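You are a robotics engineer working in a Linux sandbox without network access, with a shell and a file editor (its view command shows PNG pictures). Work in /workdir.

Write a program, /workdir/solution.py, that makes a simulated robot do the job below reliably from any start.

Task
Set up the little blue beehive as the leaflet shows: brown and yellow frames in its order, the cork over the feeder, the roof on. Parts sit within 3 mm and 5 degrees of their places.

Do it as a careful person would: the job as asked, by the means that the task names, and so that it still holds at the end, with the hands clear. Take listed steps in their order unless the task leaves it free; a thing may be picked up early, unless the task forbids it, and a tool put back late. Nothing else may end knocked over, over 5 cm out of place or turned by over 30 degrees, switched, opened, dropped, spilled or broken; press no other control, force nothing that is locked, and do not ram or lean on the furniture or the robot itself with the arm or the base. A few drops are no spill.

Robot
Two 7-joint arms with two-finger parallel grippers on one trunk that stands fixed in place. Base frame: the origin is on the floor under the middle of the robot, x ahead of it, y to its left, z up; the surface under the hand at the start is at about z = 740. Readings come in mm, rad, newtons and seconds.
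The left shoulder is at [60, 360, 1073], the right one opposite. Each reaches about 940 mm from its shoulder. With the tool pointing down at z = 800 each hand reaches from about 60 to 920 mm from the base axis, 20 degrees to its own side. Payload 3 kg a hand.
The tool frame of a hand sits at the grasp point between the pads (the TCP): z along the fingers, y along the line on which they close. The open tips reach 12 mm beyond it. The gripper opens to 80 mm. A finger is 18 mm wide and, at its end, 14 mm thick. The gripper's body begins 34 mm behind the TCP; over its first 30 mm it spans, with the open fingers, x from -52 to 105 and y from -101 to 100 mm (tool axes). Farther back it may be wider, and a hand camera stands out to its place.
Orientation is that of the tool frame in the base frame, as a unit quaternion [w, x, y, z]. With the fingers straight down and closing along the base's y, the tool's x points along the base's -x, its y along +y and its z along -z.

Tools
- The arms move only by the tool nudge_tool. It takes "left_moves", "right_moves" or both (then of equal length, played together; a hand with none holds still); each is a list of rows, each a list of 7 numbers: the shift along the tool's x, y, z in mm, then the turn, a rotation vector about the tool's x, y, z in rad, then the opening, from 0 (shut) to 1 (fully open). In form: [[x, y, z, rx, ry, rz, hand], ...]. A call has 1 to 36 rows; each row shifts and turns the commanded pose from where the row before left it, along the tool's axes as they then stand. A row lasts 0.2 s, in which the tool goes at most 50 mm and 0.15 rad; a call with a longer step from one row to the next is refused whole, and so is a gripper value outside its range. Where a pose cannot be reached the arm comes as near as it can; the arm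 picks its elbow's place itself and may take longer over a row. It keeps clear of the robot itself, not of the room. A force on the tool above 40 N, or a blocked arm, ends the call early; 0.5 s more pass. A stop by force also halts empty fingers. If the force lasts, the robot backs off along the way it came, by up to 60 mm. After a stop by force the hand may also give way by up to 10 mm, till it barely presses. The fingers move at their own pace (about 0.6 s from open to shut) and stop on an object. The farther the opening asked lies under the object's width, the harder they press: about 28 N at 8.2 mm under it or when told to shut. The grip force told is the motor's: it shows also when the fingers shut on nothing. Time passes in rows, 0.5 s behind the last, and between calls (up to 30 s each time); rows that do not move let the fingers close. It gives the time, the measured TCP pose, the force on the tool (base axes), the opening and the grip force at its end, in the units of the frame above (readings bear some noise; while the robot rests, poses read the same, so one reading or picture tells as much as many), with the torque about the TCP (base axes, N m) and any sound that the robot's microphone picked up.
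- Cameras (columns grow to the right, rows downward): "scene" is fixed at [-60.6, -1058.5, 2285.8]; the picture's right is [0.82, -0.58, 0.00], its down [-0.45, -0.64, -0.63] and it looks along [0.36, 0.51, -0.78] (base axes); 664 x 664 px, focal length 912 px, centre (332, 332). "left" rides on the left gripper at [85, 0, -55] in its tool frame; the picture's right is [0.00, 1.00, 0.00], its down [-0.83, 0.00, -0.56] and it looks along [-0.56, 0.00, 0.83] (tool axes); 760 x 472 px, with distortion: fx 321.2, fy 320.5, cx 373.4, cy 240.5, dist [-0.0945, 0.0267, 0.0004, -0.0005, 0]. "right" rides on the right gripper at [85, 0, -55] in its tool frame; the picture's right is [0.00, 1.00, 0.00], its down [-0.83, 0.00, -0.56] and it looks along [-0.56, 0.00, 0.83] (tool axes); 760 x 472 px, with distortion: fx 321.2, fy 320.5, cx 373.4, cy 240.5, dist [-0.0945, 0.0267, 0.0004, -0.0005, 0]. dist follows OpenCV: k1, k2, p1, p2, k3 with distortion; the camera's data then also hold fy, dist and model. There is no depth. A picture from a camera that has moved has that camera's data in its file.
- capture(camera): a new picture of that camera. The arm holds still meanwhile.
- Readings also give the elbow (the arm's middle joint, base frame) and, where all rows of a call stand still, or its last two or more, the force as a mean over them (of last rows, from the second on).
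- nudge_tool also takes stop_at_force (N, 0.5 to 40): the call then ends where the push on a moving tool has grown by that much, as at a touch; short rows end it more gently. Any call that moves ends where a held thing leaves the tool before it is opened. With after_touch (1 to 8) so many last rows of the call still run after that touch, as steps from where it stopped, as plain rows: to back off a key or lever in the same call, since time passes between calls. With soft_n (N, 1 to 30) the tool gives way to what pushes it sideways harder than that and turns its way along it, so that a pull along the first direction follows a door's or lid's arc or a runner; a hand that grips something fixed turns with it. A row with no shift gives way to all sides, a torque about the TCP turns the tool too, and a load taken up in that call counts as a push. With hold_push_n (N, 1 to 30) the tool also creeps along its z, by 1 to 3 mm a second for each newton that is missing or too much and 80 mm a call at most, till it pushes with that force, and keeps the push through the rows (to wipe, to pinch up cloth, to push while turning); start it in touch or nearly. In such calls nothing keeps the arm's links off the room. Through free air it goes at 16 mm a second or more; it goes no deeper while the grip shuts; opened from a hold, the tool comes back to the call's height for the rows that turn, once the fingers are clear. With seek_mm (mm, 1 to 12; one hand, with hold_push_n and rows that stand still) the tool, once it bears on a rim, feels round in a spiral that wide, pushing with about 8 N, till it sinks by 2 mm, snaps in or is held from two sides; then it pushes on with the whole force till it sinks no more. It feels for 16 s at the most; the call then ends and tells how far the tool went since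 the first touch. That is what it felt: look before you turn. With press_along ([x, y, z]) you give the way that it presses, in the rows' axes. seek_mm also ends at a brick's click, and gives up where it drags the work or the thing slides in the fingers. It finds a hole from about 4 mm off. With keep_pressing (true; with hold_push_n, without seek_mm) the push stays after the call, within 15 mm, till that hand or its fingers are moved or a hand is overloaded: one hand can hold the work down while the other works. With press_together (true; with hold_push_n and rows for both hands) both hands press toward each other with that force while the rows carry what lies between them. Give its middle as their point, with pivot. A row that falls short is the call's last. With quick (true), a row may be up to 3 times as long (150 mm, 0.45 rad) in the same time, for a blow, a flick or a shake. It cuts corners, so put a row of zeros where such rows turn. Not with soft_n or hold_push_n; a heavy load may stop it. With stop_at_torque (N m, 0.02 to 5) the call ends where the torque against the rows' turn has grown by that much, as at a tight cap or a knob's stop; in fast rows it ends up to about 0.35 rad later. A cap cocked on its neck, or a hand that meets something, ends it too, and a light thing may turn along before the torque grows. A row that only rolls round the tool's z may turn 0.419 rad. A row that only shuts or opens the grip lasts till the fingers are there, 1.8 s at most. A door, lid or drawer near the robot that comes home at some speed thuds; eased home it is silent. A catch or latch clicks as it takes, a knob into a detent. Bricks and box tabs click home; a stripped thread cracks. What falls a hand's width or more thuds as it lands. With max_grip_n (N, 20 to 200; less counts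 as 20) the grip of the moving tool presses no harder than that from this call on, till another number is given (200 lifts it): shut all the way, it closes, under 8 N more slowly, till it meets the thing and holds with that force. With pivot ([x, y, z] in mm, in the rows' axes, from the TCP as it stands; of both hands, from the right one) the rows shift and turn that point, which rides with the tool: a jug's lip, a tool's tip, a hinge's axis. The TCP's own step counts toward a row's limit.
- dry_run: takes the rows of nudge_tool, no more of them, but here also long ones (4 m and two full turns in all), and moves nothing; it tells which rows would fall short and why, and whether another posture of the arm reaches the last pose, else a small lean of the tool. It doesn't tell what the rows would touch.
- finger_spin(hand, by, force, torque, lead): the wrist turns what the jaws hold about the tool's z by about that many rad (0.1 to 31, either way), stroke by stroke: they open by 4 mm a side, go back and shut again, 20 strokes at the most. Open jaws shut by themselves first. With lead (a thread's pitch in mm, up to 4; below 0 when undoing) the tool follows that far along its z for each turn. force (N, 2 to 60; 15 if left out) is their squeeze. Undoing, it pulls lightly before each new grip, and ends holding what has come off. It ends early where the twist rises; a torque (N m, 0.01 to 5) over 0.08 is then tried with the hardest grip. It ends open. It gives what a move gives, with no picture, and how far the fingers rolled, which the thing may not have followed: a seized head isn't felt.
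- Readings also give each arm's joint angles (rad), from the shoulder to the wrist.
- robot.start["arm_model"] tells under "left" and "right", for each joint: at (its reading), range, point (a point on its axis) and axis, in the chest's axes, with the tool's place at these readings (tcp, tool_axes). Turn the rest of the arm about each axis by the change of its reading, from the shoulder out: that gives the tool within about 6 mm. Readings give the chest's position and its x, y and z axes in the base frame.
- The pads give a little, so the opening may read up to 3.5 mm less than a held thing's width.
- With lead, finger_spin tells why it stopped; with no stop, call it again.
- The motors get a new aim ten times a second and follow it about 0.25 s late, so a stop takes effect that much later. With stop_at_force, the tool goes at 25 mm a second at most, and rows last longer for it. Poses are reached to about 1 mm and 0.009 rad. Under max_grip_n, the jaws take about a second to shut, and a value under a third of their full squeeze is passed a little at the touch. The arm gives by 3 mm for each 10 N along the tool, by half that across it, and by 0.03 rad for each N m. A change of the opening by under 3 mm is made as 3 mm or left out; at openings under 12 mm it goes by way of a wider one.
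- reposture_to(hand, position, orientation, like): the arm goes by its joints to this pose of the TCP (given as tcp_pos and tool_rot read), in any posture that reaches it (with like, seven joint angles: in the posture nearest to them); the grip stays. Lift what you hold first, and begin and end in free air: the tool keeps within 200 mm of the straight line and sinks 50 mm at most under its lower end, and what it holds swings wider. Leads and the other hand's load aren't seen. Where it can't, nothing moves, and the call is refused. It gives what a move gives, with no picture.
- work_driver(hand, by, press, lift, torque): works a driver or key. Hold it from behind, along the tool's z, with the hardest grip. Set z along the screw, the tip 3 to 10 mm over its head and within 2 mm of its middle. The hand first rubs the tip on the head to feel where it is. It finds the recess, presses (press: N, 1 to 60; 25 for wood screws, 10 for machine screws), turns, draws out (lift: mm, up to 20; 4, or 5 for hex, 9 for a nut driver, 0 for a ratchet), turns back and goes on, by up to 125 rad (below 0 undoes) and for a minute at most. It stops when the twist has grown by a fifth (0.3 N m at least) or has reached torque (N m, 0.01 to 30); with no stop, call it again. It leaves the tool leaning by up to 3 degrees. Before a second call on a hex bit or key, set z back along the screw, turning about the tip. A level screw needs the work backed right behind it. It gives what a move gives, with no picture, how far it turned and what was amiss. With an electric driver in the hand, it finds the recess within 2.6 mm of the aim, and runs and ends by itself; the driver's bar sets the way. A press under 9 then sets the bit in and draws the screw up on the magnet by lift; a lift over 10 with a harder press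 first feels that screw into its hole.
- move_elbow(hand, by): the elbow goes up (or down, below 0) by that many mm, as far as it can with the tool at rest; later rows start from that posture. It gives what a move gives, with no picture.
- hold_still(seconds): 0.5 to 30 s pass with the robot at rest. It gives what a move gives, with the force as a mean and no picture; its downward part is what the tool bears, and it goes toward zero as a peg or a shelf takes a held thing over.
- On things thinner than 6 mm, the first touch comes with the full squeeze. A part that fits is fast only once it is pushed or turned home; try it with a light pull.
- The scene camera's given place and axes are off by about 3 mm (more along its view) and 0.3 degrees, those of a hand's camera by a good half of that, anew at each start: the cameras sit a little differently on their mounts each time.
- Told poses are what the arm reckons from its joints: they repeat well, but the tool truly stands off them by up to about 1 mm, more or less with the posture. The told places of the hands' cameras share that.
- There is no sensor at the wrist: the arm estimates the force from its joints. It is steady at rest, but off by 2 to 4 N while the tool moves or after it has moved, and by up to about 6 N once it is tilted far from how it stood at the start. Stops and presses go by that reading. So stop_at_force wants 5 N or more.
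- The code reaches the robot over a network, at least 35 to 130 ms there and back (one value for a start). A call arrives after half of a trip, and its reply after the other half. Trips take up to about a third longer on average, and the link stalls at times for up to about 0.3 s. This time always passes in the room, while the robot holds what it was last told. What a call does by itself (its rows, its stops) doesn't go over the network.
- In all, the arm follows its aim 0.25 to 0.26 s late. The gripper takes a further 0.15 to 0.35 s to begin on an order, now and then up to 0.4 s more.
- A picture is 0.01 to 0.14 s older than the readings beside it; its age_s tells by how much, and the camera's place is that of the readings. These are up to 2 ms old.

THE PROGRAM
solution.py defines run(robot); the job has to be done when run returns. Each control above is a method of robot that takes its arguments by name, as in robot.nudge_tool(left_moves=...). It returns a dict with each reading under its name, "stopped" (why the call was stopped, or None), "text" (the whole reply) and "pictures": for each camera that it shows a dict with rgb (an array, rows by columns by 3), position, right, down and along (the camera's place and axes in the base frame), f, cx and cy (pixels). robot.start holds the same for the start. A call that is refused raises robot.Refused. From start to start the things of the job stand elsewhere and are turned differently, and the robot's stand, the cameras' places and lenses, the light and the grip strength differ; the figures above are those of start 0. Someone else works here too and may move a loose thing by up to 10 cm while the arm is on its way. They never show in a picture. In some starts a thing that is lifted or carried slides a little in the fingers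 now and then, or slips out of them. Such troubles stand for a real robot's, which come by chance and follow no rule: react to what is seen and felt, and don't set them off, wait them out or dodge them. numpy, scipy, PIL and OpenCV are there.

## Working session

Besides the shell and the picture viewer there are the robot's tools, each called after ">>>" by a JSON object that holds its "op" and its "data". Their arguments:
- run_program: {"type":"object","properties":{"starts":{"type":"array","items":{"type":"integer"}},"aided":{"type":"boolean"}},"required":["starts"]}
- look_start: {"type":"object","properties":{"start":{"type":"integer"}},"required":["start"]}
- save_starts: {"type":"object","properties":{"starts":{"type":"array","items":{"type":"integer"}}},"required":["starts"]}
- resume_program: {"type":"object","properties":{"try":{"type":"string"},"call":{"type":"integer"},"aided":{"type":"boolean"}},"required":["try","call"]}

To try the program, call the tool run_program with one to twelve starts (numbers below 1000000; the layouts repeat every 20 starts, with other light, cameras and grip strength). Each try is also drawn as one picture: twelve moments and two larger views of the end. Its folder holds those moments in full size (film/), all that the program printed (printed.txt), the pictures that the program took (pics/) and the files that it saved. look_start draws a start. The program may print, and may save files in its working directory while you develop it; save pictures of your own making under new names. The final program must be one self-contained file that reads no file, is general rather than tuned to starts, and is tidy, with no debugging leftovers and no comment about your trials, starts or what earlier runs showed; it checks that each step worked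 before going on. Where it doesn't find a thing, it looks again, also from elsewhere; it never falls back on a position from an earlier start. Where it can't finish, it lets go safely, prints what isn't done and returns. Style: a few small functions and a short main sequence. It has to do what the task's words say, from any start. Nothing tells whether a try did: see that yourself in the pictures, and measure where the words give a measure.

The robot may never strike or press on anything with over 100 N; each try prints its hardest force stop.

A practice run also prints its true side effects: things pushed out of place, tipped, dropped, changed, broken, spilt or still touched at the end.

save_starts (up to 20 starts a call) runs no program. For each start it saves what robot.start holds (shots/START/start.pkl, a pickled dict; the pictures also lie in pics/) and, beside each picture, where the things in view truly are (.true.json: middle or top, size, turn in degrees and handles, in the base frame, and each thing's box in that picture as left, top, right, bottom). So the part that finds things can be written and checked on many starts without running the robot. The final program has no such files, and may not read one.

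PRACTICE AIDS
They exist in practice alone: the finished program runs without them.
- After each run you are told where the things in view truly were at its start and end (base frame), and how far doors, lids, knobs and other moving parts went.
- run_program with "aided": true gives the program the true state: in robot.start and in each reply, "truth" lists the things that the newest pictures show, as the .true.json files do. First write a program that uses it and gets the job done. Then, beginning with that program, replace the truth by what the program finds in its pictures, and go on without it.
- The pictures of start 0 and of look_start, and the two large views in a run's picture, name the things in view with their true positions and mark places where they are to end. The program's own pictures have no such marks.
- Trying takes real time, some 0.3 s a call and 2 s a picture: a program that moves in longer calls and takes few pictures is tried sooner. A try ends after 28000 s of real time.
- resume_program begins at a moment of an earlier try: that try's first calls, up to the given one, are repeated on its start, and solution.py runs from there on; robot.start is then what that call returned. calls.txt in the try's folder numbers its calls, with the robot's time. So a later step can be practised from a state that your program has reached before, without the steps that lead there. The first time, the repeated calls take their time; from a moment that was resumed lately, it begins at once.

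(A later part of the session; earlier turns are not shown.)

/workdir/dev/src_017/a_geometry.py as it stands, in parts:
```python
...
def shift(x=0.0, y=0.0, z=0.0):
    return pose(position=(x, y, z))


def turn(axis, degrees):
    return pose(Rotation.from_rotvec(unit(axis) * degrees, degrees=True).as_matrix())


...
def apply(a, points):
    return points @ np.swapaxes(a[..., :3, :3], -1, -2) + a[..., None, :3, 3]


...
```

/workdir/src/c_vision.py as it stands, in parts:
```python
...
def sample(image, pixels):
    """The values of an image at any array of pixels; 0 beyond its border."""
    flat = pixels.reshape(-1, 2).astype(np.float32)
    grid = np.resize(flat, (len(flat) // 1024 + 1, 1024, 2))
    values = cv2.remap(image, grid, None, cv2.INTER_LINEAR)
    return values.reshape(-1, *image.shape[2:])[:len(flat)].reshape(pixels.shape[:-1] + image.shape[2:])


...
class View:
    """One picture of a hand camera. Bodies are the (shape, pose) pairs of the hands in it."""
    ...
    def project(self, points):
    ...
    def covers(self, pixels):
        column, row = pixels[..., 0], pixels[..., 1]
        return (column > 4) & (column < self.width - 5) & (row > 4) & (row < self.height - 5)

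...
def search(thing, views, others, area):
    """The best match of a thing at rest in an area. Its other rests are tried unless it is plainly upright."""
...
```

```bash
cd /workdir && sed -n 450,900p solution.py
```

```text
    def rough_judge(self, thing, blur, count):
        """A quick score for arrays of poses, from some edge points that may be off by blur pixels."""
        patch, tint = np.ones((2 * round(blur / 2) + 1,) * 2), self.tinted(thing.colour)
        maps = np.array([cv2.GaussianBlur(cv2.dilate(np.uint8(edges * tint), patch), (0, 0), blur / 2)
                         for edges in self.edges_by_direction])
        bar = 20 + 0.6 * maps.mean(0, dtype=np.float32)
        edges = np.float32(RANDOM.permutation(thing.shape.edges)[:count])

        def judge(places):
            places = np.float32(places)
            directions = edges[:, 1] @ np.swapaxes(places[..., :3, :3], -1, -2)
            pixels, normals = self.outline(apply(places, edges[:, 0]), directions)
            covered = self.covers(pixels)
            column, row = np.int32(pixels[..., 0] + 0.5) * covered, np.int32(pixels[..., 1] + 0.5) * covered
            direction = np.int32(np.arctan2(normals[..., 1], normals[..., 0]) * 8 / np.pi + 8.5) % 8
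            return ((maps[direction, row, column] - bar[row, column]) * covered * self.facing(edges, places)).sum(-1)
        return judge


NUDGES = twist(0.01 * np.eye(6))
RANDOM = np.random.default_rng(0)
GLIMPSE = 60  # an outline shorter than this tells nothing
STILL_THERE, FOUND, BEYOND_DOUBT = 0.26, 0.33, 0.4  # the least qualities of matches


class Match(namedtuple("Match", "place borne shown")):
    """A pose of a thing, with the length of its outline that should show and that the views bear out."""

    evidence = property(lambda self: self.borne - 0.25 * self.shown)
    quality = property(lambda self: self.borne / (self.shown + 15))


def best_of(matches):
    return max(matches, key=lambda match: match.evidence)


def edge_equations(view, place, edges, motions, reach):
    """Weighted linear equations for how much of each small motion brings edge points onto the picture's edges."""
    points = apply(place, edges[0])
    pixels, normals = view.outline(points, edges[1] @ place[:3, :3].T)
    offsets, strengths = view.nearest_edges(pixels, normals, reach)
    rates = ((view.project(apply(motions, points)) - pixels) * normals).sum(-1).T / 0.01
    return np.c_[rates, offsets] * (strengths / np.sqrt(1 + (offsets / (0.25 * reach)) ** 2))[:, None]


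def solve(equations):
    rows = np.vstack(equations)
    return np.linalg.lstsq(rows[:, :-1], rows[:, -1], rcond=None)[0]


def fit(shape, start, views, others, spread, frame):
    """The pose near start at which a shape's edges lie on those of the views. Spread tells, for the
    three shifts and the three turns along the axes of a frame, how far off start may be."""
    total, place, stiffness = np.zeros(6), start, 1.5 / np.maximum(spread, 0.01)
    for reach in (6, 4, 2.5, 2):
        seen = [view.edges_of(shape, place, others) for view in views]
        for _ in range(2):
            equations = [edge_equations(view, place, edges, about(frame, NUDGES), reach)
                         for view, edges in zip(views, seen) if len(edges[0])]
            total += solve([*equations, np.c_[np.diag(stiffness), -stiffness * total]])
            place = about(frame, twist(total)) @ start
    return place


def rate(thing, place, views, others):
    """The match of a thing at a pose. Edges of one direction alone count for nothing."""
    totals = np.zeros(2)
    for view in views:
        points, directions = view.edges_of(thing.shape, place, others)
        if len(points):
            points, directions = apply(place, points), directions @ place[:3, :3].T
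            rays = unit(points - view.camera[:3, 3])
            lengths = thing.shape.spacing * np.linalg.norm(np.cross(directions, rays), axis=1)
            pixels, normals = view.outline(points, directions)
            offsets, strengths = view.nearest_edges(pixels, normals, 2)
            borne = strengths * np.exp(-(offsets / 1.5) ** 2) * sample(view.tinted(thing.colour), pixels)
            totals += [2 * np.sqrt(abs(np.linalg.det(normals.T * lengths * w @ normals))) for w in (borne, 1)]
    return Match(place, *totals)


def distinct(thing, places, scores, count, apart):
    """The best few poses, leaving out those that put the thing nearly where a better one does."""
    places, kept = places[np.argsort(-scores)[:60 * count]], []
    marks = thing.shape.bounds * (Z if thing.round else 1)
    while len(places) and len(kept) < count:
        kept.append(places[0])
        places = places[np.linalg.norm(apply(places, marks) - apply(places[0], marks), axis=-1).max(1) > apart]
    return np.array(kept)


def roam(thing, guesses, views, spread, frame):
    """A few poses that roughly explain the views, got by letting ever fewer of the best guesses wander."""
    def judge(blur):
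        count = 80 if blur > 4 else 140
        judges = [v.rough_judge(thing, min(blur * v.pixels_per_mm(guesses[:, :3, 3]), 12), count) for v in views]
        return lambda places: np.concatenate(
            [sum(j(some) for j in judges) for some in np.array_split(places, places.size // 16000 + 1)])

    counts = (250, 42, 13, 7) if len(guesses) > 25000 else (42, 13, 7) if len(guesses) > 2000 else (14, 5, 3)
    places = distinct(thing, guesses, judge(6)(guesses), counts[0], 8)
    for count, (blur, size) in zip(counts[1:], [(6, 1.5), (4, 1.0), (2, 0.4)][4 - len(counts):]):
        score = judge(blur)
        for _ in range(4):
            steps = twist(RANDOM.normal(size=(len(places), 30, 6)) * spread * np.linspace(0, size, 30)[:, None])
            tries = places[:, None] @ steps if frame is None else about(frame, steps) @ places[:, None]
            places = tries[np.arange(len(places)), score(tries).argmax(1)]
        places = distinct(thing, places, score(places), count, 4)
    return places


def plausible(thing, place, others):
    """1 for a thing that rests on something, less if it floats or sinks in, 0 if it is another of its kind."""
    middle = apply(place, thing.shape.middle)
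    if any(shape is thing.shape and np.linalg.norm(apply(at, shape.middle) - middle) < 10 for shape, at in others):
        return 0
    sunk = np.any([shape.distance(apply(inv(at) @ place, thing.shape.wire)) < -2.5 for shape, at in others], axis=0)
    return np.exp(-max(0, abs(clearance([(thing.shape, place)], others, 20)) - 3) / 8 - 5 * sunk.mean())


def recognise(thing, guesses, views, others, spread, frame=None, resting=False):
    """The best match of a thing in the views; the first guess is also tried as it is. Spread is
    along the axes of a frame, or the thing's own. A resting thing has to touch something."""
    matches = []
    for start in (guesses[0], *roam(thing, guesses, views, spread, frame)):
        place = fit(thing.shape, start, views, others, spread, start if frame is None else frame)
        match = rate(thing, place, views, others)
        matches.append(match._replace(borne=match.borne * plausible(thing, place, others)) if resting else match)
    return best_of(matches)


def track(thing, views, others, spread, frame=None, drops=()):
    """The match of a thing near where it was, or lower by any of some drops. If that is poor it is
    sought farther off, in the ways in which it is loose. It counts as moved only if that suits the
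    views clearly better."""
    def refit(start, play):
        axes = start if frame is None else frame
        match = rate(thing, fit(thing.shape, start, views, others, play, axes), views, others)
        strayed = untwist(about(inv(axes), match.place @ inv(start))) / spread
        return match._replace(borne=match.borne * np.exp(-strayed @ strayed / 25))

    def better(old, new):
        return new if new.evidence > max(old.evidence, 0) + 0.06 * old.shown + 3 else old

    moved = best_of(refit(shift(z=-drop) @ thing.place, spread) for drop in (0, *drops))
    match = better(refit(thing.place, spread / 8), moved)
    if match.quality < FOUND and match.shown > GLIMPSE:
        loose = spread * (spread > 1)
        far = recognise(thing, jitter(match.place, 4 * loose, frame, 800), views, others, loose, frame)
        if far.quality > BEYOND_DOUBT:
            return better(match, far)
    return match


def jitter(place, spread, frame=None, count=400):
    """Guesses around a pose, beginning with the pose itself."""
    steps = twist(RANDOM.normal(size=(count, 6)) * spread * np.linspace(0, 2, count)[:, None])
    return about(place if frame is None else frame, steps) @ place


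def busy_spots(thing, views, others, low, high, count):
    """Places for a thing's middle between two corners, most of them where its colour has many edges."""
    spots = RANDOM.uniform(low, high, size=(5 * count, 3))
    weights = sum(np.sqrt(view.bustle(thing, spots, others)) for view in views) ** 3.5 + 1e-15
    return RANDOM.choice(spots, count, p=weights / weights.sum())


def scatter(thing, rest, views, others, area):
    """Guesses of a thing at rest on the table or the mat, between two corners (x, y)."""
    count = int(np.clip(np.prod(area[1] - area[0]) / 3, 1500, 20000))
    places = twist(np.outer(RANDOM.uniform(0, 360, count), np.eye(6)[5])) @ rest @ shift(*-thing.shape.middle)
    height = -apply(places[0], thing.shape.corners)[:, 2].min()
    low, high = [*area[0], TABLE + height], [*area[1], MAT + 2 + height]
    places[:, :3, 3] += busy_spots(thing, views, others, low, high, count)
    return places


def search(thing, views, others, area):
    """The best match of a thing at rest in an area. Its other rests are tried unless it is plainly upright."""
    matches = []
    for rest in thing.rests:
        guesses = scatter(thing, rest, views, others, np.array(area, float))
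        matches.append(recognise(thing, guesses, views, others, thing.play, resting=True))
        if matches[0].quality > 0.6 and matches[0].shown > 500:
            break
    return best_of(matches)


def hunt(thing, views, others, count=50000):
    """The best match of a thing that may have tumbled into any pose near where it was."""
    (low, high), alike = around(thing, 180), [other for other in others if other[0] is thing.shape]
    rests = [pose(thing.place[:3, :3]) @ turned @ rest @ shift(*-thing.shape.middle)
             for turned, rest in product(thing.turns, thing.rests)]
    turns = RANDOM.normal(size=(count, 6)) * RANDOM.exponential(30, (count, 1)) * (0, 0, 0, 1, 1, 1)
    guesses = twist(turns) @ RANDOM.choice(rests, count)
    guesses[:, :3, 3] += busy_spots(thing, views, alike, [*low, TABLE], [*high, 920], count)
    for size in (3, 1.5, 0):
        match = recognise(thing, guesses, views, others, thing.play, resting=True)
        guesses = jitter(match.place, size * thing.play, count=3000)
    return match


def around(thing, distance):
    return thing.middle[:2] - distance, thing.middle[:2] + distance


def calibrate(hive, views, others):
    """How a camera truly sits on its mount, and the hive's pose, from views of it with different wrist turns."""
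    start = shift(*hive[:2, 3], MAT) @ turn(Z, untwist(hive)[5])
    total, stiffness = np.zeros(12), 1.5 / np.array([5, 5, 0.2, 0.05, 0.05, 3, 2, 2, 2, 0.4, 0.4, 0.4])
    for reach in (8, 8, 6, 6, 4, 4, 3, 3, 2, 2, 2, 2):
        hive, equations = start @ twist(total[:6]), [np.c_[np.diag(stiffness), -stiffness * total]]
        for view in views:
            view.camera = view.told @ twist(total[6:])
            motions = np.vstack([about(hive, NUDGES), about(view.camera, inv(NUDGES))])
            equations.append(edge_equations(view, hive, view.edges_of(HIVE, hive, others), motions, reach))
        total += solve(equations)
    return twist(total[6:]), hive


# ---------------------------------------------------------------- the arms

DOWN = turn(Y, 180)
LENS = np.array([85.0, 0.0, -55.0])
TRAVEL_HEIGHT, CLEAR_HEIGHT = 1005, 915
REACH = 705
APPROACH = shift(z=-35)


class Trouble(Exception):
    """A step went wrong; the message tells how."""


def raised(tool, height=TRAVEL_HEIGHT):
    return shift(z=max(0, height - tool[2, 3])) @ tool


class Arm:
    def __init__(self, robot, name):
        self.robot, self.name, self.reading = robot, name, robot.start
        self.side = 1 if name == "left" else -1
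        chest = np.array(robot.start["chest position"])
        self.shoulder = chest + np.array(robot.start["arm_model"][name]["point"][0]) @ robot.start["chest axes"]
        self.opening, self.mount = 80.0, HERE
        self.home, self.posture = shift(470, 600 * self.side, 1100) @ DOWN, robot.start[name + "_joint angles"]

    @property
    def tool(self):
        rotation = Rotation.from_quat(np.roll(self.reading[self.name + "_tool_rot"], -1))
        return pose(rotation.as_matrix(), self.reading[self.name + "_tcp_pos"])

    @property
    def width(self):
        return self.reading[self.name + "_grip_width"]

    @property
    def parked(self):
        return gap(self.tool, self.home)[0] < 30

    def call(self, control, **arguments):
        try:
            return getattr(self.robot, control)(**arguments)
        except self.robot.Refused as refusal:
            raise Trouble(f"the {self.name} arm refused ({refusal})") from refusal

    def bearing(self, position):
        return np.degrees(np.arctan2(*(position[:2] - self.shoulder[:2])[::-1]))

    def wrist(self, tool):
        """The tool's yaw at which the wrist is in the middle of its range, and how far it is turned from there."""
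        middle = self.bearing(tool[:3, 3]) - 45 * self.side
        yaw = untwist(swing(tool[:3, 2], -Z) @ tool @ DOWN)[5]
        return middle, (yaw - middle + 180) % 360 - 180

    def stretch(self, tool):
        """How far the wrist's centre is from the shoulder, here or at the height of travel."""
        offsets = [(inv(t)[:3] @ np.r_[self.shoulder, 1]) for t in (tool, raised(tool))]
        return max(np.hypot(np.hypot(x, y) - 88, z + 207) for x, y, z in offsets)

    def strain(self, tool):
        """How awkward a pose is for the arm; 0 at best."""
        return ((angle(tool[:3, 2], -Z) / 25) ** 2 + (self.wrist(tool)[1] / 100) ** 4
                + (max(0, self.stretch(tool) - REACH + 40) / 30) ** 2)

    def eased(self, tool, pivot):
        """A pose leaned about a pivot just enough to be in reach."""
        axis = np.cross(pivot - self.shoulder, Z)
        leaned = (about(shift(*pivot), turn(axis, lean)) @ tool for lean in range(0, 40, 2))
        return next((t for t in leaned if self.stretch(t) < REACH), tool)

    def vantage(self, target, height, yaw, slant=28):
        """A tool pose at a height from which the camera sees a target slant degrees off the vertical."""
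        back = (height - LENS[2] - target[2]) * np.tan(np.radians(slant)) - LENS[0]
        upright = shift(*target[:2], height) @ turn(Z, self.bearing(target) + yaw) @ shift(-back) @ DOWN
        return self.eased(upright, target)

    def rows(self, goals, pace, swivel=7):
        """Rows through the goals, at most pace mm and swivel degrees each, that keep the wrist in its range."""
        path = [self.tool]
        for goal in goals:
            a, b = (np.r_[t[:3, 3], untwist(swing(-Z, t[:3, 2]))[3:5], sum(self.wrist(t))] for t in (path[-1], goal))
            count = int(max(np.linalg.norm((b - a)[:3]) / pace, np.linalg.norm((b - a)[3:]) / swivel)) + 1
            path += [twist([*c[:5], 0]) @ turn(Z, c[5]) @ DOWN for c in np.linspace(a, b, count + 1)[1:]]
        steps = [untwist(inv(a) @ b) for a, b in zip(path, path[1:])]
        return [[*s[:3].tolist(), *np.radians(s[3:]).tolist(), self.opening / 80] for s in steps]

    def route(self, goal):
        return raised(self.tool), raised(goal), goal

    def reaches(self, goal):
        reply = self.call("dry_run", **{self.name + "_moves": self.rows(self.route(goal), 150, 40)})
        return "short" not in reply["text"]

    def move(self, *goals, pace=40, touch=None, press=None):
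        """Goes through some poses, and tells whether it got there. With touch it stops where it meets
        that force; with press it keeps pushing along the fingers with that force."""
        options = {name: force for name, force in (("stop_at_force", touch), ("hold_push_n", press)) if force}
        rows = self.rows(goals, pace) + self.rows([self.tool], pace)
        for first in range(0, len(rows), 36):
            self.reading = self.call("nudge_tool", **{self.name + "_moves": rows[first:first + 36]}, **options)
            if self.reading["stopped"] or "out of reach" in self.reading["text"]:
                break
        return not self.reading["stopped"] and gap(self.tool, goals[-1])[0] < 10

    def unwind(self):
        """Brings the joints back to an easy posture, high over the table."""
        self.move(raised(self.tool, 1100))
        self.reading = self.call("reposture_to", hand=self.name, position=self.reading[self.name + "_tcp_pos"],
                                 orientation=self.reading[self.name + "_tool_rot"], like=self.posture)

    def travel(self, goal):
        """Goes up, across and down; slowly and by feel where things may be in the way."""
        clear = raised(goal, CLEAR_HEIGHT)
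        arrived = self.move(*self.route(clear))
        if not arrived and not self.reading["stopped"]:
            self.unwind()
            arrived = self.move(*self.route(clear))
        if not arrived or clear[2, 3] > goal[2, 3] and not self.move(clear, goal, touch=12):
            raise Trouble(f"the {self.name} arm stopped short ({self.reading['stopped'] or 'out of reach'})")

    def grip(self, opening):
        self.opening = min(opening, 80)
        self.reading = self.call("nudge_tool", **{self.name + "_moves": self.rows([self.tool] * 2, 1)})

    def release(self):
        self.grip(max(self.width + 6, 13))
        self.move(self.tool @ APPROACH, touch=20)

    def look(self, beside=None):
        """A view, in which this hand and that of an arm beside it hide what is behind them."""
        hands = [body for arm in (self, beside) if arm for body in hand_bodies(arm.tool, arm.width)[:3]]
        return View(self.call("capture", camera=self.name)["pictures"][self.name], self.mount, hands)


# ---------------------------------------------------------------- choosing grips

MEETING = shift(520, 0, 1030)

Hold = namedtuple("Hold", "cost arm grip turned tool rise")
Plan = namedtuple("Plan", "cost pick put relay")


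def opening_for(grip, margin):
    return np.clip(grip.width + 2 * margin, 13, 80)


def holds(arms, part, place, skew):
    """The ways to hold a part that is at a place, the easiest first. To get in reach the tool may be
    skew degrees off the grip; it then stays back by what its lower finger dips too much."""
    ways = []
    for arm, grip, turned in product(arms, part.grips, part.turns):
        ideal = place @ turned @ grip.pose
        if angle(ideal[:3, 2], -Z) < 55:
            tool = arm.eased(ideal, ideal[:3, 3])
            if gap(tool, ideal)[1] < skew + 1 and arm.stretch(tool) < REACH:
                dip = abs(tool[:3, 1] @ ideal[:3, 2]) * (grip.width / 2 + 18)
                tool = tool @ shift(z=min(0, 4 - dip))
                ways.append(Hold(grip.cost + arm.strain(tool) + gap(tool, ideal)[1], arm, grip, turned, tool, 0))
    return sorted(ways, key=lambda way: way.cost)


def fit_to_pick(hold, others):
    """A hold with the cost of a tight spot added; None if the open hand has no room. The fingers
    may stop a little short, or come askew."""
    opening = opening_for(hold.grip, 4.5)
    for roll in sorted({share * hold.grip.roll for share in (-1, -0.5, 0, 0.5, 1)}, key=abs):
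        for short in (0, 1.2, 2.4):
            tool = hold.tool @ about(shift(z=8), turn(X, roll)) @ shift(z=-short)
            bodies = hand_bodies(tool, opening) + hand_bodies(tool @ APPROACH, opening)
            room = clearance(bodies, others, floor=short - 1.4)
            if room > 1:
                return hold._replace(cost=hold.cost + (8 - room) ** 2 / 6 + abs(roll) + 3 * short, tool=tool)
            if room < short - 1.4:
                break
    return None


def fit_to_put(hold, others):
    """A hold with the least rise over the seat at which the fingers can open; None if that is too high."""
    rise = 0
    while rise < 14:
        room = clearance(hand_bodies(shift(z=rise) @ hold.tool, opening_for(hold.grip, 2.5)), others, 4)
        if room > 0.9:
            return hold._replace(cost=hold.cost + (rise / 6) ** 2 + (4 - room) / 4, rise=rise)
        rise += max(1, int(1 - room))
    return None


def with_room(ways, fitting, others):
    """The easiest holds that pass a fitting, one for each arm and grip."""
    found = {}
    for hold in ways:
        key = hold.arm, id(hold.grip)
        if len(found) < 40 and key not in found and (fitted := fitting(hold, others)):
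            found[key] = fitted
    return sorted(found.values(), key=lambda hold: hold.cost)


def direct_plans(picks, puts, others):
    """Plans in which one hand carries the part all the way."""
    pairs = [(a, b) for a, b in product(picks, puts) if a.arm is b.arm and a.grip is b.grip]
    for a, b in sorted(pairs, key=lambda both: both[0].cost + both[1].cost)[:200]:
        if (pick := fit_to_pick(a, others)) and (put := fit_to_put(b, others)):
            yield Plan(pick.cost + put.cost, pick, put, None)


def meeting(giver, first, second):
    """The part's pose for a handover between two grips on it: the hands meet in a V."""
    up, across = -unit(first[:3, 2] + second[:3, 2]), giver.side * unit(second[:3, 2] - first[:3, 2])
    return MEETING @ inv(pose(np.c_[np.cross(across, up), across, up], (first + second)[:3, 3] / 2))


def relay_plans(part, picks, puts, others):
    """Plans in which the part changes hands; their relay is the taking hand's hold."""
    picks, puts, plans = with_room(picks, fit_to_pick, others), with_room(puts, fit_to_put, others), []
    for pick, put, turned in product(picks, puts, part.turns[::3 if part.round else 1]):
        first, second = pick.grip.pose, turned @ put.grip.pose
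        if pick.arm is not put.arm and 65 < angle(first[:3, 2], second[:3, 2]) < 140:
            place = meeting(pick.arm, first, second)
            relay = put._replace(turned=turned, tool=place @ second)
            strain = pick.arm.strain(place @ first) + put.arm.strain(relay.tool)
            plans.append(Plan(pick.cost + put.cost + strain / 3 + 12, pick, put, relay))
    for plan in sorted(plans, key=lambda plan: plan.cost):
        giving, taking = (hand_bodies(t, opening_for(hold.grip, 4.5))
                          for t, hold in ((giving_pose(plan), plan.pick), (plan.relay.tool, plan.put)))
        if clearance(giving, taking) > 4:
            yield plan


def giving_pose(plan):
    return plan.relay.tool @ inv(plan.relay.turned @ plan.relay.grip.pose) @ plan.pick.grip.pose
```

```bash
cd /workdir && sed -n 900,1341p solution.py
```

```text
    return plan.relay.tool @ inv(plan.relay.turned @ plan.relay.grip.pose) @ plan.pick.grip.pose


def plans(arms, part, place, others):
    """Ways to bring a part from a place to its seat: the best direct ones, then those with a handover."""
    picks, puts = holds(arms, part, place, 14), holds(arms, part, part.base.place @ part.seat, 0)
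    for some in (direct_plans(picks, puts, others), relay_plans(part, picks, puts, others)):
        yield from sorted(islice(some, 40), key=lambda plan: plan.cost)


def elbow_room(spot, others):
    """How far it is from a spot to the nearest thing that stands on the table; tall ones count as nearer."""
    points = np.vstack([apply(place, shape.wire) for shape, place in others])
    points = points[points[:, 2] > MAT + 4]
    return (np.linalg.norm(points[:, :2] - spot[:2], axis=1) - 0.6 * (points[:, 2] - MAT)).min()


def footholds(arms, part, others):
    """(arm, tool pose) pairs that set the shut finger tips on top of a part, the easiest first."""
    points = np.vstack([part.middle, (part.middle + apply(part.place, part.shape.bounds)) / 2])
    columns = points[:, None] + np.outer(range(60, -30, -1), Z)
    spots = [spot for column in columns for spot in column[part.shape.distance(apply(inv(part.place), column)) < 0][:1]]
    found = []
    for spot, yaw, lean in product(spots, range(0, 360, 15), (0, 18, -18, 32, -32)):
        tool = shift(*spot + (3 + abs(lean) / 7) * Z) @ turn(Z, yaw) @ turn(Y, lean) @ DOWN @ shift(z=-12)
        strain, arm = min(((arm.strain(tool), arm) for arm in arms), key=lambda both: both[0])
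        if strain < 4 and clearance(hand_bodies(tool, 0) + hand_bodies(shift(z=40) @ tool, 0), others, 3, 2) > 2:
            found.append((strain + np.linalg.norm((spot - part.middle)[:2]) / 10, arm, tool))
    return [entry[1:] for entry in sorted(found, key=lambda entry: entry[0])]


def drags(arms, part, others):
    """Ways to slide a part into the open under the finger tips: (arm, tool pose, shift)."""
    def cost(way):
        return way[0] / 10 - sum(elbow_room(part.middle + step, others) for step in (way, 130 * unit(way)))

    def clear(way):
        passing = [(part.shape, shift(*step[:2], 6) @ part.place) for step in np.linspace(0, way, 13)[1:]]
        return clearance(passing, others, 1, -1.5) > -1.5

    ways = [length * turn(Z, heading)[:3, 0] for length in (15, 30, 60, 90) for heading in range(0, 360, 15)]
    ways = sorted(filter(clear, ways), key=cost)
    ways[:8] = sorted(ways[:8], key=lambda way: not any(plans(arms, part, shift(*way) @ part.place, others)))
    for way, (arm, tool) in product(ways, footholds(arms, part, others)):
        passing = [shift(*way * share) @ tool for share in (1, 0.5)]
        if all(arm.strain(at) < 5 and clearance(hand_bodies(at, 0), others, 3, 2) > 2 for at in passing):
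            yield arm, tool, way


def clear_spot(arm, part, board, others):
    """A pose in which an arm can lay the part in its hand on the bare table in front of the board."""
    def cost(move):
        return arm.strain(move @ arm.tool) - min(elbow_room(apply(move, part.middle)[0], others), 200) / 20

    height = part.middle[2] - part.heights.min()
    spots = apply(board, np.linspace((-200 - part.shape.radius, -250, 0), (-200 - part.shape.radius, 250, 0), 11))
    return min((shift(*spot[:2], TABLE + height) @ turn(Z, yaw) @ shift(*-part.middle)
                for spot in spots for yaw in range(0, 360, 30)), key=cost) @ part.place


# ---------------------------------------------------------------- finding things

ON_THE_MAT = np.array([3, 3, 0.7, 0.1, 0.1, 1.2])  # the spread of a pose: three shifts, three turns
UNDER_THE_HIVE = shift(41)  # the board's usual pose in the hive's axes
BULKY = 100  # parts of a greater radius hide the hive from the hand that carries them


def off_seat(part, rise=0):
    """The part's pose in the axes of its seat, or of a place some way above that."""
    errors = [inv(part.base.place @ shift(z=rise) @ part.seat) @ part.place @ turned for turned in part.turns]
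    return min(errors, key=lambda error: gap(HERE, error)[1])


def seated(part):
    error, top = off_seat(part), part.shape.bounds[-1] * Z
    offset = apply(error, top)[0] - top
    straight = angle(error[:3, 2], Z) < 8 if part.round else gap(HERE, error)[1] < 4
    return straight and np.hypot(*offset[:2]) < part.tolerance and -5 < offset[2] < 2.5


def on_the_board(part):
    return part.place is not None and MAT - 3 < part.heights.min() < MAT + 12


class Bench:
    """The arms and the things on the table, as they were last seen."""

    def __init__(self, robot):
        self.arms = Arm(robot, "left"), Arm(robot, "right")
        self.hive, self.board = Thing("hive", HIVE, ANY), Thing("board", BOARD, ANY)
        self.parts = unpack(self.hive)
        self.hive_in_doubt = False
        self.shots, self.shots_before_lift, self.lifted_from = [], [], None

    def others(self, thing):
        things = self.hive, self.board, *self.parts
        return [(other.shape, other.place) for other in things if other is not thing and other.place is not None]

    def note(self, thing, place):
        """Notes where a thing is; what is fitted to the hive or lies on the board goes with it."""
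        for part in self.parts:
            if thing is (self.hive if part.fitted else self.board if on_the_board(part) else None):
                part.place = place @ inv(thing.place) @ part.place
        thing.place = place

    def use(self, arm):
        """Sends the other arm out of the way."""
        for other in self.arms:
            if other is not arm and not other.parked:
                other.travel(other.home)
        return arm

    def overview(self, arm, attempt):
        """Two views of an arm's half of the table, from other places at each attempt."""
        views = []
        for y in (400, 130):
            x, yaw = ((570, 0), (480, 20), (650, -20))[attempt % 3]
            self.use(arm).travel(shift(x, y * arm.side, 1090) @ turn(Z, yaw) @ turn(Y, 14) @ DOWN)
            views.append(arm.look())
        return views

    def look_around(self, arm, target, height, yaws):
        views = []
        for yaw in yaws:
            self.use(arm).travel(arm.vantage(target, height, yaw))
            views.append(arm.look())
            self.shots = [*self.shots[-3:], (arm, arm.tool, arm.opening, views[-1].image)]
        return views

    def look_for_changes(self):
        """The last views from before the lift taken anew, showing only what has changed since."""
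        views, shots, self.shots_before_lift = [], self.shots_before_lift, []
        for arm, tool, arm.opening, old in shots:
            self.use(arm).travel(tool)
            views.append(arm.look().keep_changes(old))
        return views

    def look_at(self, thing, attempt=0):
        """Two close views of a thing; the hive is measured too if it is near."""
        arm = min(self.arms, key=lambda a: np.linalg.norm(a.shoulder - thing.middle) + 100 * a.parked)
        height = max(950, thing.heights.max() + 100)
        views = self.look_around(arm, thing.middle, height, np.array([-45, 45]) + (0, -25, 25)[attempt % 3] * arm.side)
        if np.linalg.norm(thing.middle - self.hive.middle) < 150:
            self.follow_base(thing, views)
        return views

    def survey(self):
        """Finds everything that is to be handled."""
        sides = self.find_hive()
        self.sort_frames(sides[self.arms[1]])
        for part in sorted(self.parts, key=lambda part: -part.shape.radius):
            if part.place is None:
                part.place = self.find(part, sides.get)

    def find_hive(self):
        """Finds the hive and its board, and learns how each camera sits on its mount. Gives each arm's overview."""
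        for attempt in range(4):
            sides = {arm: self.overview(arm, attempt) for arm in self.arms}
            views = [some[1] for some in sides.values()]
            guesses = scatter(self.hive, HERE, views, [], np.array([(450, -300), (950, 300)]))
            guesses[:, 2, 3] = MAT
            self.note(self.hive, recognise(self.hive, guesses, views, [], 2 * ON_THE_MAT).place)
            self.hive_in_doubt = not all(self.calibrate(arm, sides[arm]) for arm in reversed(self.arms))
            if not self.hive_in_doubt:
                self.find_board(sides[self.arms[1]])
                return sides
        raise Trouble("the hive was not found")

    def calibrate(self, arm, earlier):
        views = self.look_around(arm, self.hive.middle, 1010, np.array([50, -20, -90]) * arm.side)
        inside = [(part.shape, part.place) for part in self.parts if part.fitted]
        mount, place = calibrate(self.hive.place, views, inside)
        place = best_of(rate(self.hive, place @ turn(Z, yaw), views, inside) for yaw in (0, 180)).place
        if min(rate(self.hive, place, [view], inside).quality for view in views) < STILL_THERE:
            return False
        arm.mount = mount
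        self.note(self.hive, place)
        for view in earlier:
            view.camera = view.told @ mount
        return True

    def find_board(self, views):
        self.note(self.board, self.hive.place @ UNDER_THE_HIVE)
        if not self.follow(self.board, views, ON_THE_MAT / 2):
            guesses = jitter(self.board.place, ON_THE_MAT * (15, 15, 0, 0, 0, 5), count=4000)
            self.note(self.board, recognise(self.board, guesses, views, self.others(self.board), ON_THE_MAT).place)

    def sort_frames(self, views):
        """The three frames in the board's rack that look the most yellow are the yellow ones."""
        def hue(slot):
            bar = apply(slot, np.linspace((-40, 0, 91), (40, 0, 91), 20))
            hues = np.hstack([sample(v.hsv, v.project(bar))[v.covers(v.project(bar)), 0] for v in views])
            return np.median((hues + 90) % 360) if len(hues) else 0

        slots = sorted(self.board.place @ RACK_SLOTS, key=hue)
        slots = [slot for kind in (slots[:3], slots[3:]) for slot in sorted(kind, key=lambda slot: -slot[1, 3])]
        for frame, slot in zip([part for part in self.parts if part.shape is FRAME], slots):
            frame.place = slot

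    def find(self, part, views_of):
        """Searches the table for a part, the big ones' or the small ones' half first."""
        matches = []
        for arm in self.arms[::1 if part.shape.radius > BULKY else -1]:
            ends = sorted((-100 * arm.side, 700 * arm.side))
            matches.append(search(part, views_of(arm), self.others(part), np.c_[(330, 950), ends]))
            if matches[-1].quality > FOUND:
                break
        return best_of(matches).place

    def follow(self, thing, views, spread, frame=None, drops=(), least=STILL_THERE, glimpse=GLIMPSE):
        """Measures a thing near where it was. Tells whether it is still there, as far as can be seen."""
        match = track(thing, views, self.others(thing), spread, frame, drops)
        if match.quality > least and match.shown > glimpse:
            self.note(thing, match.place)
        return match.quality > STILL_THERE or match.shown < glimpse

    def follow_base(self, part, views):
        if not self.follow(self.hive, views, ON_THE_MAT, least=BEYOND_DOUBT, glimpse=5 * GLIMPSE):
            self.hive_in_doubt = True
            raise Trouble("the hive is not where it was")
        if part.base is not self.hive and part.base.fitted:
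            self.follow(part.base, views, ON_THE_MAT / 2, glimpse=5 * GLIMPSE)

    def examine(self, part, attempt, changes):
        """The best match of a part around its place, seen from close by. If the part is in doubt
        or has been lifted, it may lie farther off and in any pose."""
        for _ in range(3):
            views, others, expected = self.look_at(part, attempt) + changes, self.others(part), part.middle
            match = best_of([recognise(part, jitter(part.place, part.play), views, others, part.play, resting=True),
                             search(part, views, others, around(part, 25))])
            if changes or match.quality < BEYOND_DOUBT:
                match = best_of([match, hunt(part, views, others), search(part, views, others, around(part, 150))])
            if match.quality > FOUND:
                part.place = match.place
            if np.linalg.norm(part.middle - expected) < 45:
                break
        return match

    def locate(self, part, setbacks):
        """Looks for a part where it was last, where it was lifted and all over the table; tells if it was found."""
        leads = [part.place, self.lifted_from] if self.shots_before_lift else [part.place]
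        changes = self.look_for_changes()
        for attempt in range(setbacks, setbacks + 4):
            matches = []
            for lead in (*leads, None):
                part.place = self.find(part, lambda arm: self.overview(arm, attempt)) if lead is None else lead
                matches.append(self.examine(part, attempt, changes))
                if matches[-1].quality > (FOUND if seated(part) else BEYOND_DOUBT):
                    return True
            best = max(matches, key=lambda match: match.quality)
            if best.quality > FOUND:
                part.place = best.place
                return True
        return False

    def sits(self, part):
        """Looks whether a part that was let go is in its seat."""
        match = track(part, self.look_at(part), self.others(part), part.play / 2)
        if match.quality > STILL_THERE:
            part.place = match.place
        return match.quality > STILL_THERE and seated(part)


# ---------------------------------------------------------------- the job

IN_THE_FINGERS = np.array([2, 0.7, 2, 0.7, 1.5, 0.7])
ROUND_IN_THE_FINGERS = np.array([2, 0.7, 2, 2, 3, 0.7])
LYING_STILL = np.array([0.5, 0.5, 0.12, 0.1, 0.1, 0.5])  # as shares of a part's play
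AIM_OFFSETS = [(0, 0), *[r * turn(Z, a)[:2, 0] for r in (1.2, 2.4) for a in (180, 0, 90, 270, 45, 225, 135, 315)]]


class Job(Bench):
    """Moves the parts. The holder is the arm that has one, held is its pose in that hand's axes,
    and the source is where it can be laid back."""

    holder = held = source = None

    def plan(self, part):
        for plan in islice(plans(self.arms, part, part.place, self.others(part)), 60):
            poses = [(plan.pick.arm, plan.pick.tool), (plan.put.arm, plan.put.tool)]
            if plan.relay:
                poses += [(plan.pick.arm, giving_pose(plan)), (plan.put.arm, plan.relay.tool)]
            if all(self.use(arm).reaches(tool) for arm, tool in poses):
                return plan
        return None

    def seize(self, part, hold, tool):
        """Takes a last look from close by and shuts the fingers on a part."""
        arm, before = hold.arm, part.place
        arm.opening = opening_for(hold.grip, 4.5)
        arm.travel(tool @ APPROACH)
        views, shares = [arm.look(self.holder)], [0.5] if self.holder else [LYING_STILL, 0.5]
        there = any(self.follow(part, views, share * part.play, shift(*part.middle)) for share in shares)
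        if not there or gap(before, part.place)[0] > 6:
            raise Trouble(f"the {part.name} is not where it was")
        tool = shift(*(part.place - before)[:3] @ inv(before) @ tool[:, 3]) @ tool
        arm.move(tool @ APPROACH, tool, touch=12)
        if gap(arm.tool, tool)[0] > (3 if arm.reading["stopped"] else 6):
            raise Trouble(f"the fingers met something beside the {part.name}")
        arm.grip(0)
        if arm.width < 1 or not -5 < arm.width - hold.grip.width < 4:
            raise Trouble(f"the fingers missed the {part.name}")
        askew = untwist(inv(arm.tool) @ part.place @ hold.turned @ hold.grip.pose)
        self.holder, self.held = arm, twist(askew * (IN_THE_FINGERS > 1)) @ inv(hold.grip.pose)

    def lift(self, part, pick):
        self.use(pick.arm)
        self.seize(part, pick, pick.tool)
        self.source, self.lifted_from, self.shots_before_lift = pick.arm.tool @ self.held, part.place, self.shots
        if not pick.arm.move(raised(pick.arm.tool), pace=25):
            raise Trouble(f"the {part.name} did not come up with the fingers")

    def sight(self, part):
        """Measures a part in the fingers, and gives the views."""
        arm = self.holder
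        views, part.place = [arm.look()], arm.tool @ self.held
        if arm.width < 1:
            raise Trouble(f"the {part.name} has slipped out of the fingers")
        self.follow(part, views, ROUND_IN_THE_FINGERS if part.round else IN_THE_FINGERS, arm.tool, drops=(2, 4, 6))
        self.held = inv(arm.tool) @ part.place
        return views

    def hand_over(self, part, plan):
        giver = self.holder
        giver.travel(giving_pose(plan))
        self.sight(part)
        self.seize(part, plan.relay, part.place @ plan.relay.turned @ plan.relay.grip.pose)
        self.source = None
        giver.release()
        giver.move(giver.tool @ shift(z=-60))
        self.use(self.holder)

    def put(self, part, hold):
        """Lowers a part by feel from stop to stop, aiming anew at each, and a little aside where it catches."""
        def tool_at(stop, offset=(0, 0)):
            return part.base.place @ shift(*offset) @ stop @ seat @ inv(self.held)

        arm, seat, stops = hold.arm, part.seat @ hold.turned, [*part.stops, shift(z=hold.rise or -1)]
        arm.travel(tool_at(stops[0]))
        self.follow_base(part, self.sight(part))
        for above, below in zip(stops, stops[1:]):
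            offsets, lean = list(AIM_OFFSETS), np.zeros(2)
            for _ in range(8):
                offset = offsets.pop(np.argmin([np.hypot(*o) - 0.4 * np.dot(o, lean) for o in offsets]))
                arm.move(tool_at(above, offset), touch=15)
                arm.move(tool_at(below, offset), touch=8)
                self.follow_base(part, self.sight(part))
                error = off_seat(part, max(below[2, 3], 0))
                if (apply(error, part.shape.bounds) - part.shape.bounds)[:, 2].max() < part.slack:
                    break
                lean = unit(error[:2, 2] + 1e-9)
                arm.move(shift(z=3) @ arm.tool, tool_at(above, offset))
                self.sight(part)
            else:
                raise Trouble(f"the {part.name} does not go in")
        arm.release()
        self.holder, part.place = None, part.base.place @ seat

    def set_down(self, part):
        """Lays a part back where it came from, or else on a clear spot."""
        arm = self.use(self.holder)
        arm.move(raised(arm.tool))
        self.sight(part)
        spot = clear_spot(arm, part, self.board.place, self.others(part)) if self.source is None else self.source
        arm.travel(shift(z=110) @ spot @ inv(self.held))
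        self.sight(part)
        arm.move(*[shift(z=z) @ spot @ inv(self.held) for z in (110, -3)], touch=8)

    def let_go(self, part):
        """Frees both hands, after setting down what is still held."""
        for arm in sorted(self.arms, key=lambda arm: arm is self.holder):
            if arm is self.holder:
                with suppress(Trouble):
                    self.set_down(part)
                part.place = arm.tool @ self.held
            if arm.opening == 0:
                arm.release()
        self.holder = None

    def unwedge(self, part):
        """Gets a part out of a tight spot: lifted if any grip is free, or else dragged."""
        others = self.others(part)
        for pick in with_room(holds(self.arms, part, part.place, 14), fit_to_pick, others):
            if self.use(pick.arm).reaches(pick.tool):
                self.lift(part, pick)
                self.source = None
                return self.let_go(part)
        self.hive_in_doubt = True  # a drag can take the board along
        for arm, tool, way in drags(self.arms, part, others):
            self.use(arm).grip(0)
            arm.travel(shift(z=15) @ tool)
            arm.move(shift(z=-15) @ tool, touch=6)
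            arm.move(shift(*way) @ arm.tool, pace=8, press=5)
            part.place = shift(*way) @ part.place
            return arm.move(raised(arm.tool))
        raise Trouble(f"no hand can get at the {part.name}")

    def bring(self, part):
        """One attempt to bring a part from where it lies to its seat."""
        plan = self.plan(part)
        if plan is None:
            return self.unwedge(part)
        if part.shape.radius > BULKY:
            self.follow_base(part, self.look_around(plan.put.arm, self.hive.middle, 1010, (45, -45)))
        self.lift(part, plan.pick)
        if plan.relay:
            self.hand_over(part, plan)
        self.put(part, plan.put)
        part.fitted = self.sits(part)

    def install(self, part):
        """Tries until a part is seen to sit in its place."""
        self.shots_before_lift = []
        for setbacks in range(10):
            try:
                if self.hive_in_doubt:
                    self.find_hive()
                if not self.locate(part, setbacks):
                    break
                if seated(part):
                    part.fitted = self.sits(part)
                else:
                    self.bring(part)
                if part.fitted:
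                    return
            except Trouble as trouble:
                print(f"Setback: {trouble}.")
                self.let_go(part)
        raise Trouble(f"the {part.name} could not be put in its place")


def run(robot):
    job = Job(robot)
    try:
        job.survey()
        for part in job.parts:
            job.install(part)
        print("The hive is set up.")
    except Trouble as trouble:
        print(f"Stopped: {trouble}. Not done: {', '.join(part.name for part in job.parts if not part.fitted)}.")
    with suppress(Trouble):
        job.use(None)
```

```bash
cd /workdir/dev && export OMP_NUM_THREADS=1 && cat ../runs/019_start50/pics/273_right.json; echo; cat > inner2.py <<'EOF'
"clean builds: pick the last pictures that show the open hive and the crown from close by"
import sys,json,glob,re,cv2,numpy as np
sys.path.insert(0,'/workdir'); import solution as S
batch=sys.argv[1]
ROOFS=json.load(open(f'roofs_{batch}.json'))
def load(f):
    d=json.load(open(f[:-4]+'.json')); d['rgb']=cv2.imread(f)[:,:,::-1].copy(); return d
rows=[]; picks={}
for d in sorted(glob.glob(f'/workdir/runs/{batch}_start*'),key=lambda s:int(s.split('start')[-1])):
    n=d.split('start')[-1]; x,y,yaw=ROOFS[n]; hive=S.shift(x,y,S.MAT)@S.turn(S.Z,yaw)
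    files=[f for f in sorted(glob.glob(d+'/pics/*.png')) if 'scene' not in f and not f.split('/')[-1].startswith('000')]
    files=[f for f in files if re.search(r'/\d+_(left|right)\.png$',f)]
    opened=[];crowned=[]
    for f in files[len(files)//2:]:
        v=S.View(load(f)); hsv=v.hsv
        def col(p):
            px=v.project(S.apply(hive,np.array(p,float)))
            if not v.covers(px).all(): return None
            return np.median(S.sample(hsv,px),axis=0)
        dist=np.linalg.norm(v.camera[:3,3]-S.apply(hive,np.array([[0,0,119.]]))[0])
        if dist>330: continue
        c=[col([(u,yy,116.3) for u in range(-40,41,10)]) for yy in (-55,-24,7,38,69,100)]
        if all(k is not None for k in c):
            h=[(k[0]+90)%360-90 for k in c]
            if min(h[0],h[3],h[5])>max(h[1],h[2],h[4])+6 and max(h)<75: opened.append((f,dist))
        k=col([(u,22+w,143) for u in (-5,0,5) for w in (-5,0,5)])
        if k is not None and ((k[0]+90)%360-90)<12 and k[1]>.3: crowned.append((f,dist))
    picks[n]=dict(opened=[f for f,_ in opened],crowned=[f for f,_ in crowned])
    print(n,[(f.split('/')[-1][:-4],int(q)) for f,q in opened[-8:]],'|',[(f.split('/')[-1][:-4],int(q)) for f,q in crowned[-6:]])
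json.dump(picks,open(f'picks_{batch}.json','w'))
EOF
echo '{"50":[756,-37,0],"51":[654,-38,0],"52":[755,11,0],"53":[706,110,0],"54":[707,61,0],"55":[705,110,0],"56":[656,12,0],"57":[709,13,-1],"58":[705,-89,0],"59":[655,13,0]}' > roofs_019.json; python3 inner2.py 019
```

```text
{"position": [553.6, -301.2, 1004.9], "right": [-0.8891, 0.4578, -0.0009], "down": [0.377, 0.7336, 0.5654], "along": [0.2595, 0.5023, -0.8249], "f": 321.2, "cx": 373.4, "cy": 240.5, "fy": 320.5, "dist": [-0.0945, 0.0267, 0.0004, -0.0005, 0], "model": "radial", "age_s": 0.044}
50 [('241_right', 168), ('256_right', 190), ('267_right', 180), ('269_right', 219), ('302_right', 193), ('312_right', 205), ('323_right', 236), ('325_right', 243)] | [('391_right', 112), ('395_right', 104), ('399_right', 206), ('401_right', 194), ('410_left', 242), ('412_left', 236)]
51 [('238_right', 194), ('240_right', 167), ('256_right', 194), ('266_right', 183), ('268_right', 220), ('297_right', 204), ('307_left', 244), ('309_left', 235)] | [('377_right', 110), ('380_right', 100), ('384_right', 207), ('386_right', 194), ('396_left', 243), ('398_left', 237)]
52 [('236_right', 114), ('244_right', 192), ('246_right', 168), ('261_right', 185), ('272_right', 180), ('315_left', 203), ('325_left', 244), ('327_left', 237)] | [('395_right', 118), ('398_right', 108), ('402_right', 206), ('404_right', 194), ('414_left', 244), ('416_left', 237)]
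53 [('304_right', 191), ('314_right', 188), ('316_right', 221), ('357_left', 211), ('367_left', 245), ('369_left', 239), ('388_left', 239), ('403_left', 239)] | [('470_right', 114), ('473_right', 107), ('478_left', 214), ('481_left', 201), ('489_left', 245), ('491_left', 239)]
54 [('292_right', 144), ('310_right', 167), ('331_right', 168), ('356_right', 195), ('366_right', 186), ('418_left', 207), ('428_left', 243), ('430_left', 240)] | [('497_right', 114), ('500_right', 106), ('504_right', 207), ('506_right', 193), ('515_left', 244), ('518_left', 239)]
55 [('355_left', 195), ('363_left', 210), ('373_left', 242), ('375_left', 239), ('392_left', 242), ('394_left', 240), ('407_left', 244), ('409_left', 240)] | [('495_left', 244), ('497_left', 238), ('513_left', 244), ('515_left', 238), ('528_left', 244), ('530_left', 239)]
56 [('290_right', 195), ('300_right', 184), ('321_right', 293), ('335_left', 193), ('343_left', 202), ('345_left', 233), ('353_left', 244), ('356_left', 235)] | [('423_right', 112), ('426_right', 101), ('430_right', 206), ('432_right', 194), ('441_left', 244), ('444_left', 236)]
57 [('324_right', 193), ('326_right', 169), ('341_right', 191), ('351_right', 184), ('372_right', 318), ('394_left', 204), ('404_left', 244), ('406_left', 236)] | [('478_right', 111), ('481_right', 101), ('485_right', 206), ('487_right', 194), ('496_left', 244), ('499_left', 237)]
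58 [('262_right', 119), ('265_right', 112), ('271_right', 168), ('286_right', 196), ('297_right', 179), ('339_left', 199), ('351_right', 237), ('353_right', 244)] | [('429_right', 114), ('432_right', 104), ('436_right', 208), ('439_right', 194), ('448_left', 245), ('450_left', 236)]
59 [('331_right', 195), ('341_right', 183), ('344_right', 223), ('366_right', 183), ('417_left', 200), ('419_left', 232), ('427_left', 243), ('429_left', 235)] | [('496_right', 111), ('499_right', 101), ('503_right', 203), ('505_right', 194), ('514_left', 244), ('516_left', 234)]
```

```bash
cd /workdir/dev && export OMP_NUM_THREADS=1 && cat > inner3.py <<'EOF'
import sys,json,cv2,numpy as np
batch=sys.argv[1]; picks=json.load(open(f'picks_{batch}.json')); rows=[]
for n,p in picks.items():
    ims=[]
    for f in (p['opened'][-1],p['crowned'][-1]):
        im=cv2.imread(f); im=np.ascontiguousarray((255*(im/255)**.7).astype(np.uint8)[20:360,150:610])
        cv2.putText(im,n+' '+f.split('/')[-1][:-4],(5,22),0,.6,(0,255,255),2); ims.append(im)
    rows.append(np.hstack(ims))
cv2.imwrite('/tmp/a.jpg',np.vstack([np.hstack(rows[i:i+2]) for i in (0,2,4)]))
cv2.imwrite('/tmp/b.jpg',np.vstack([np.hstack(rows[i:i+2]) for i in (6,8)]))
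EOF
python3 inner3.py 019
```

```text
(no output)
```

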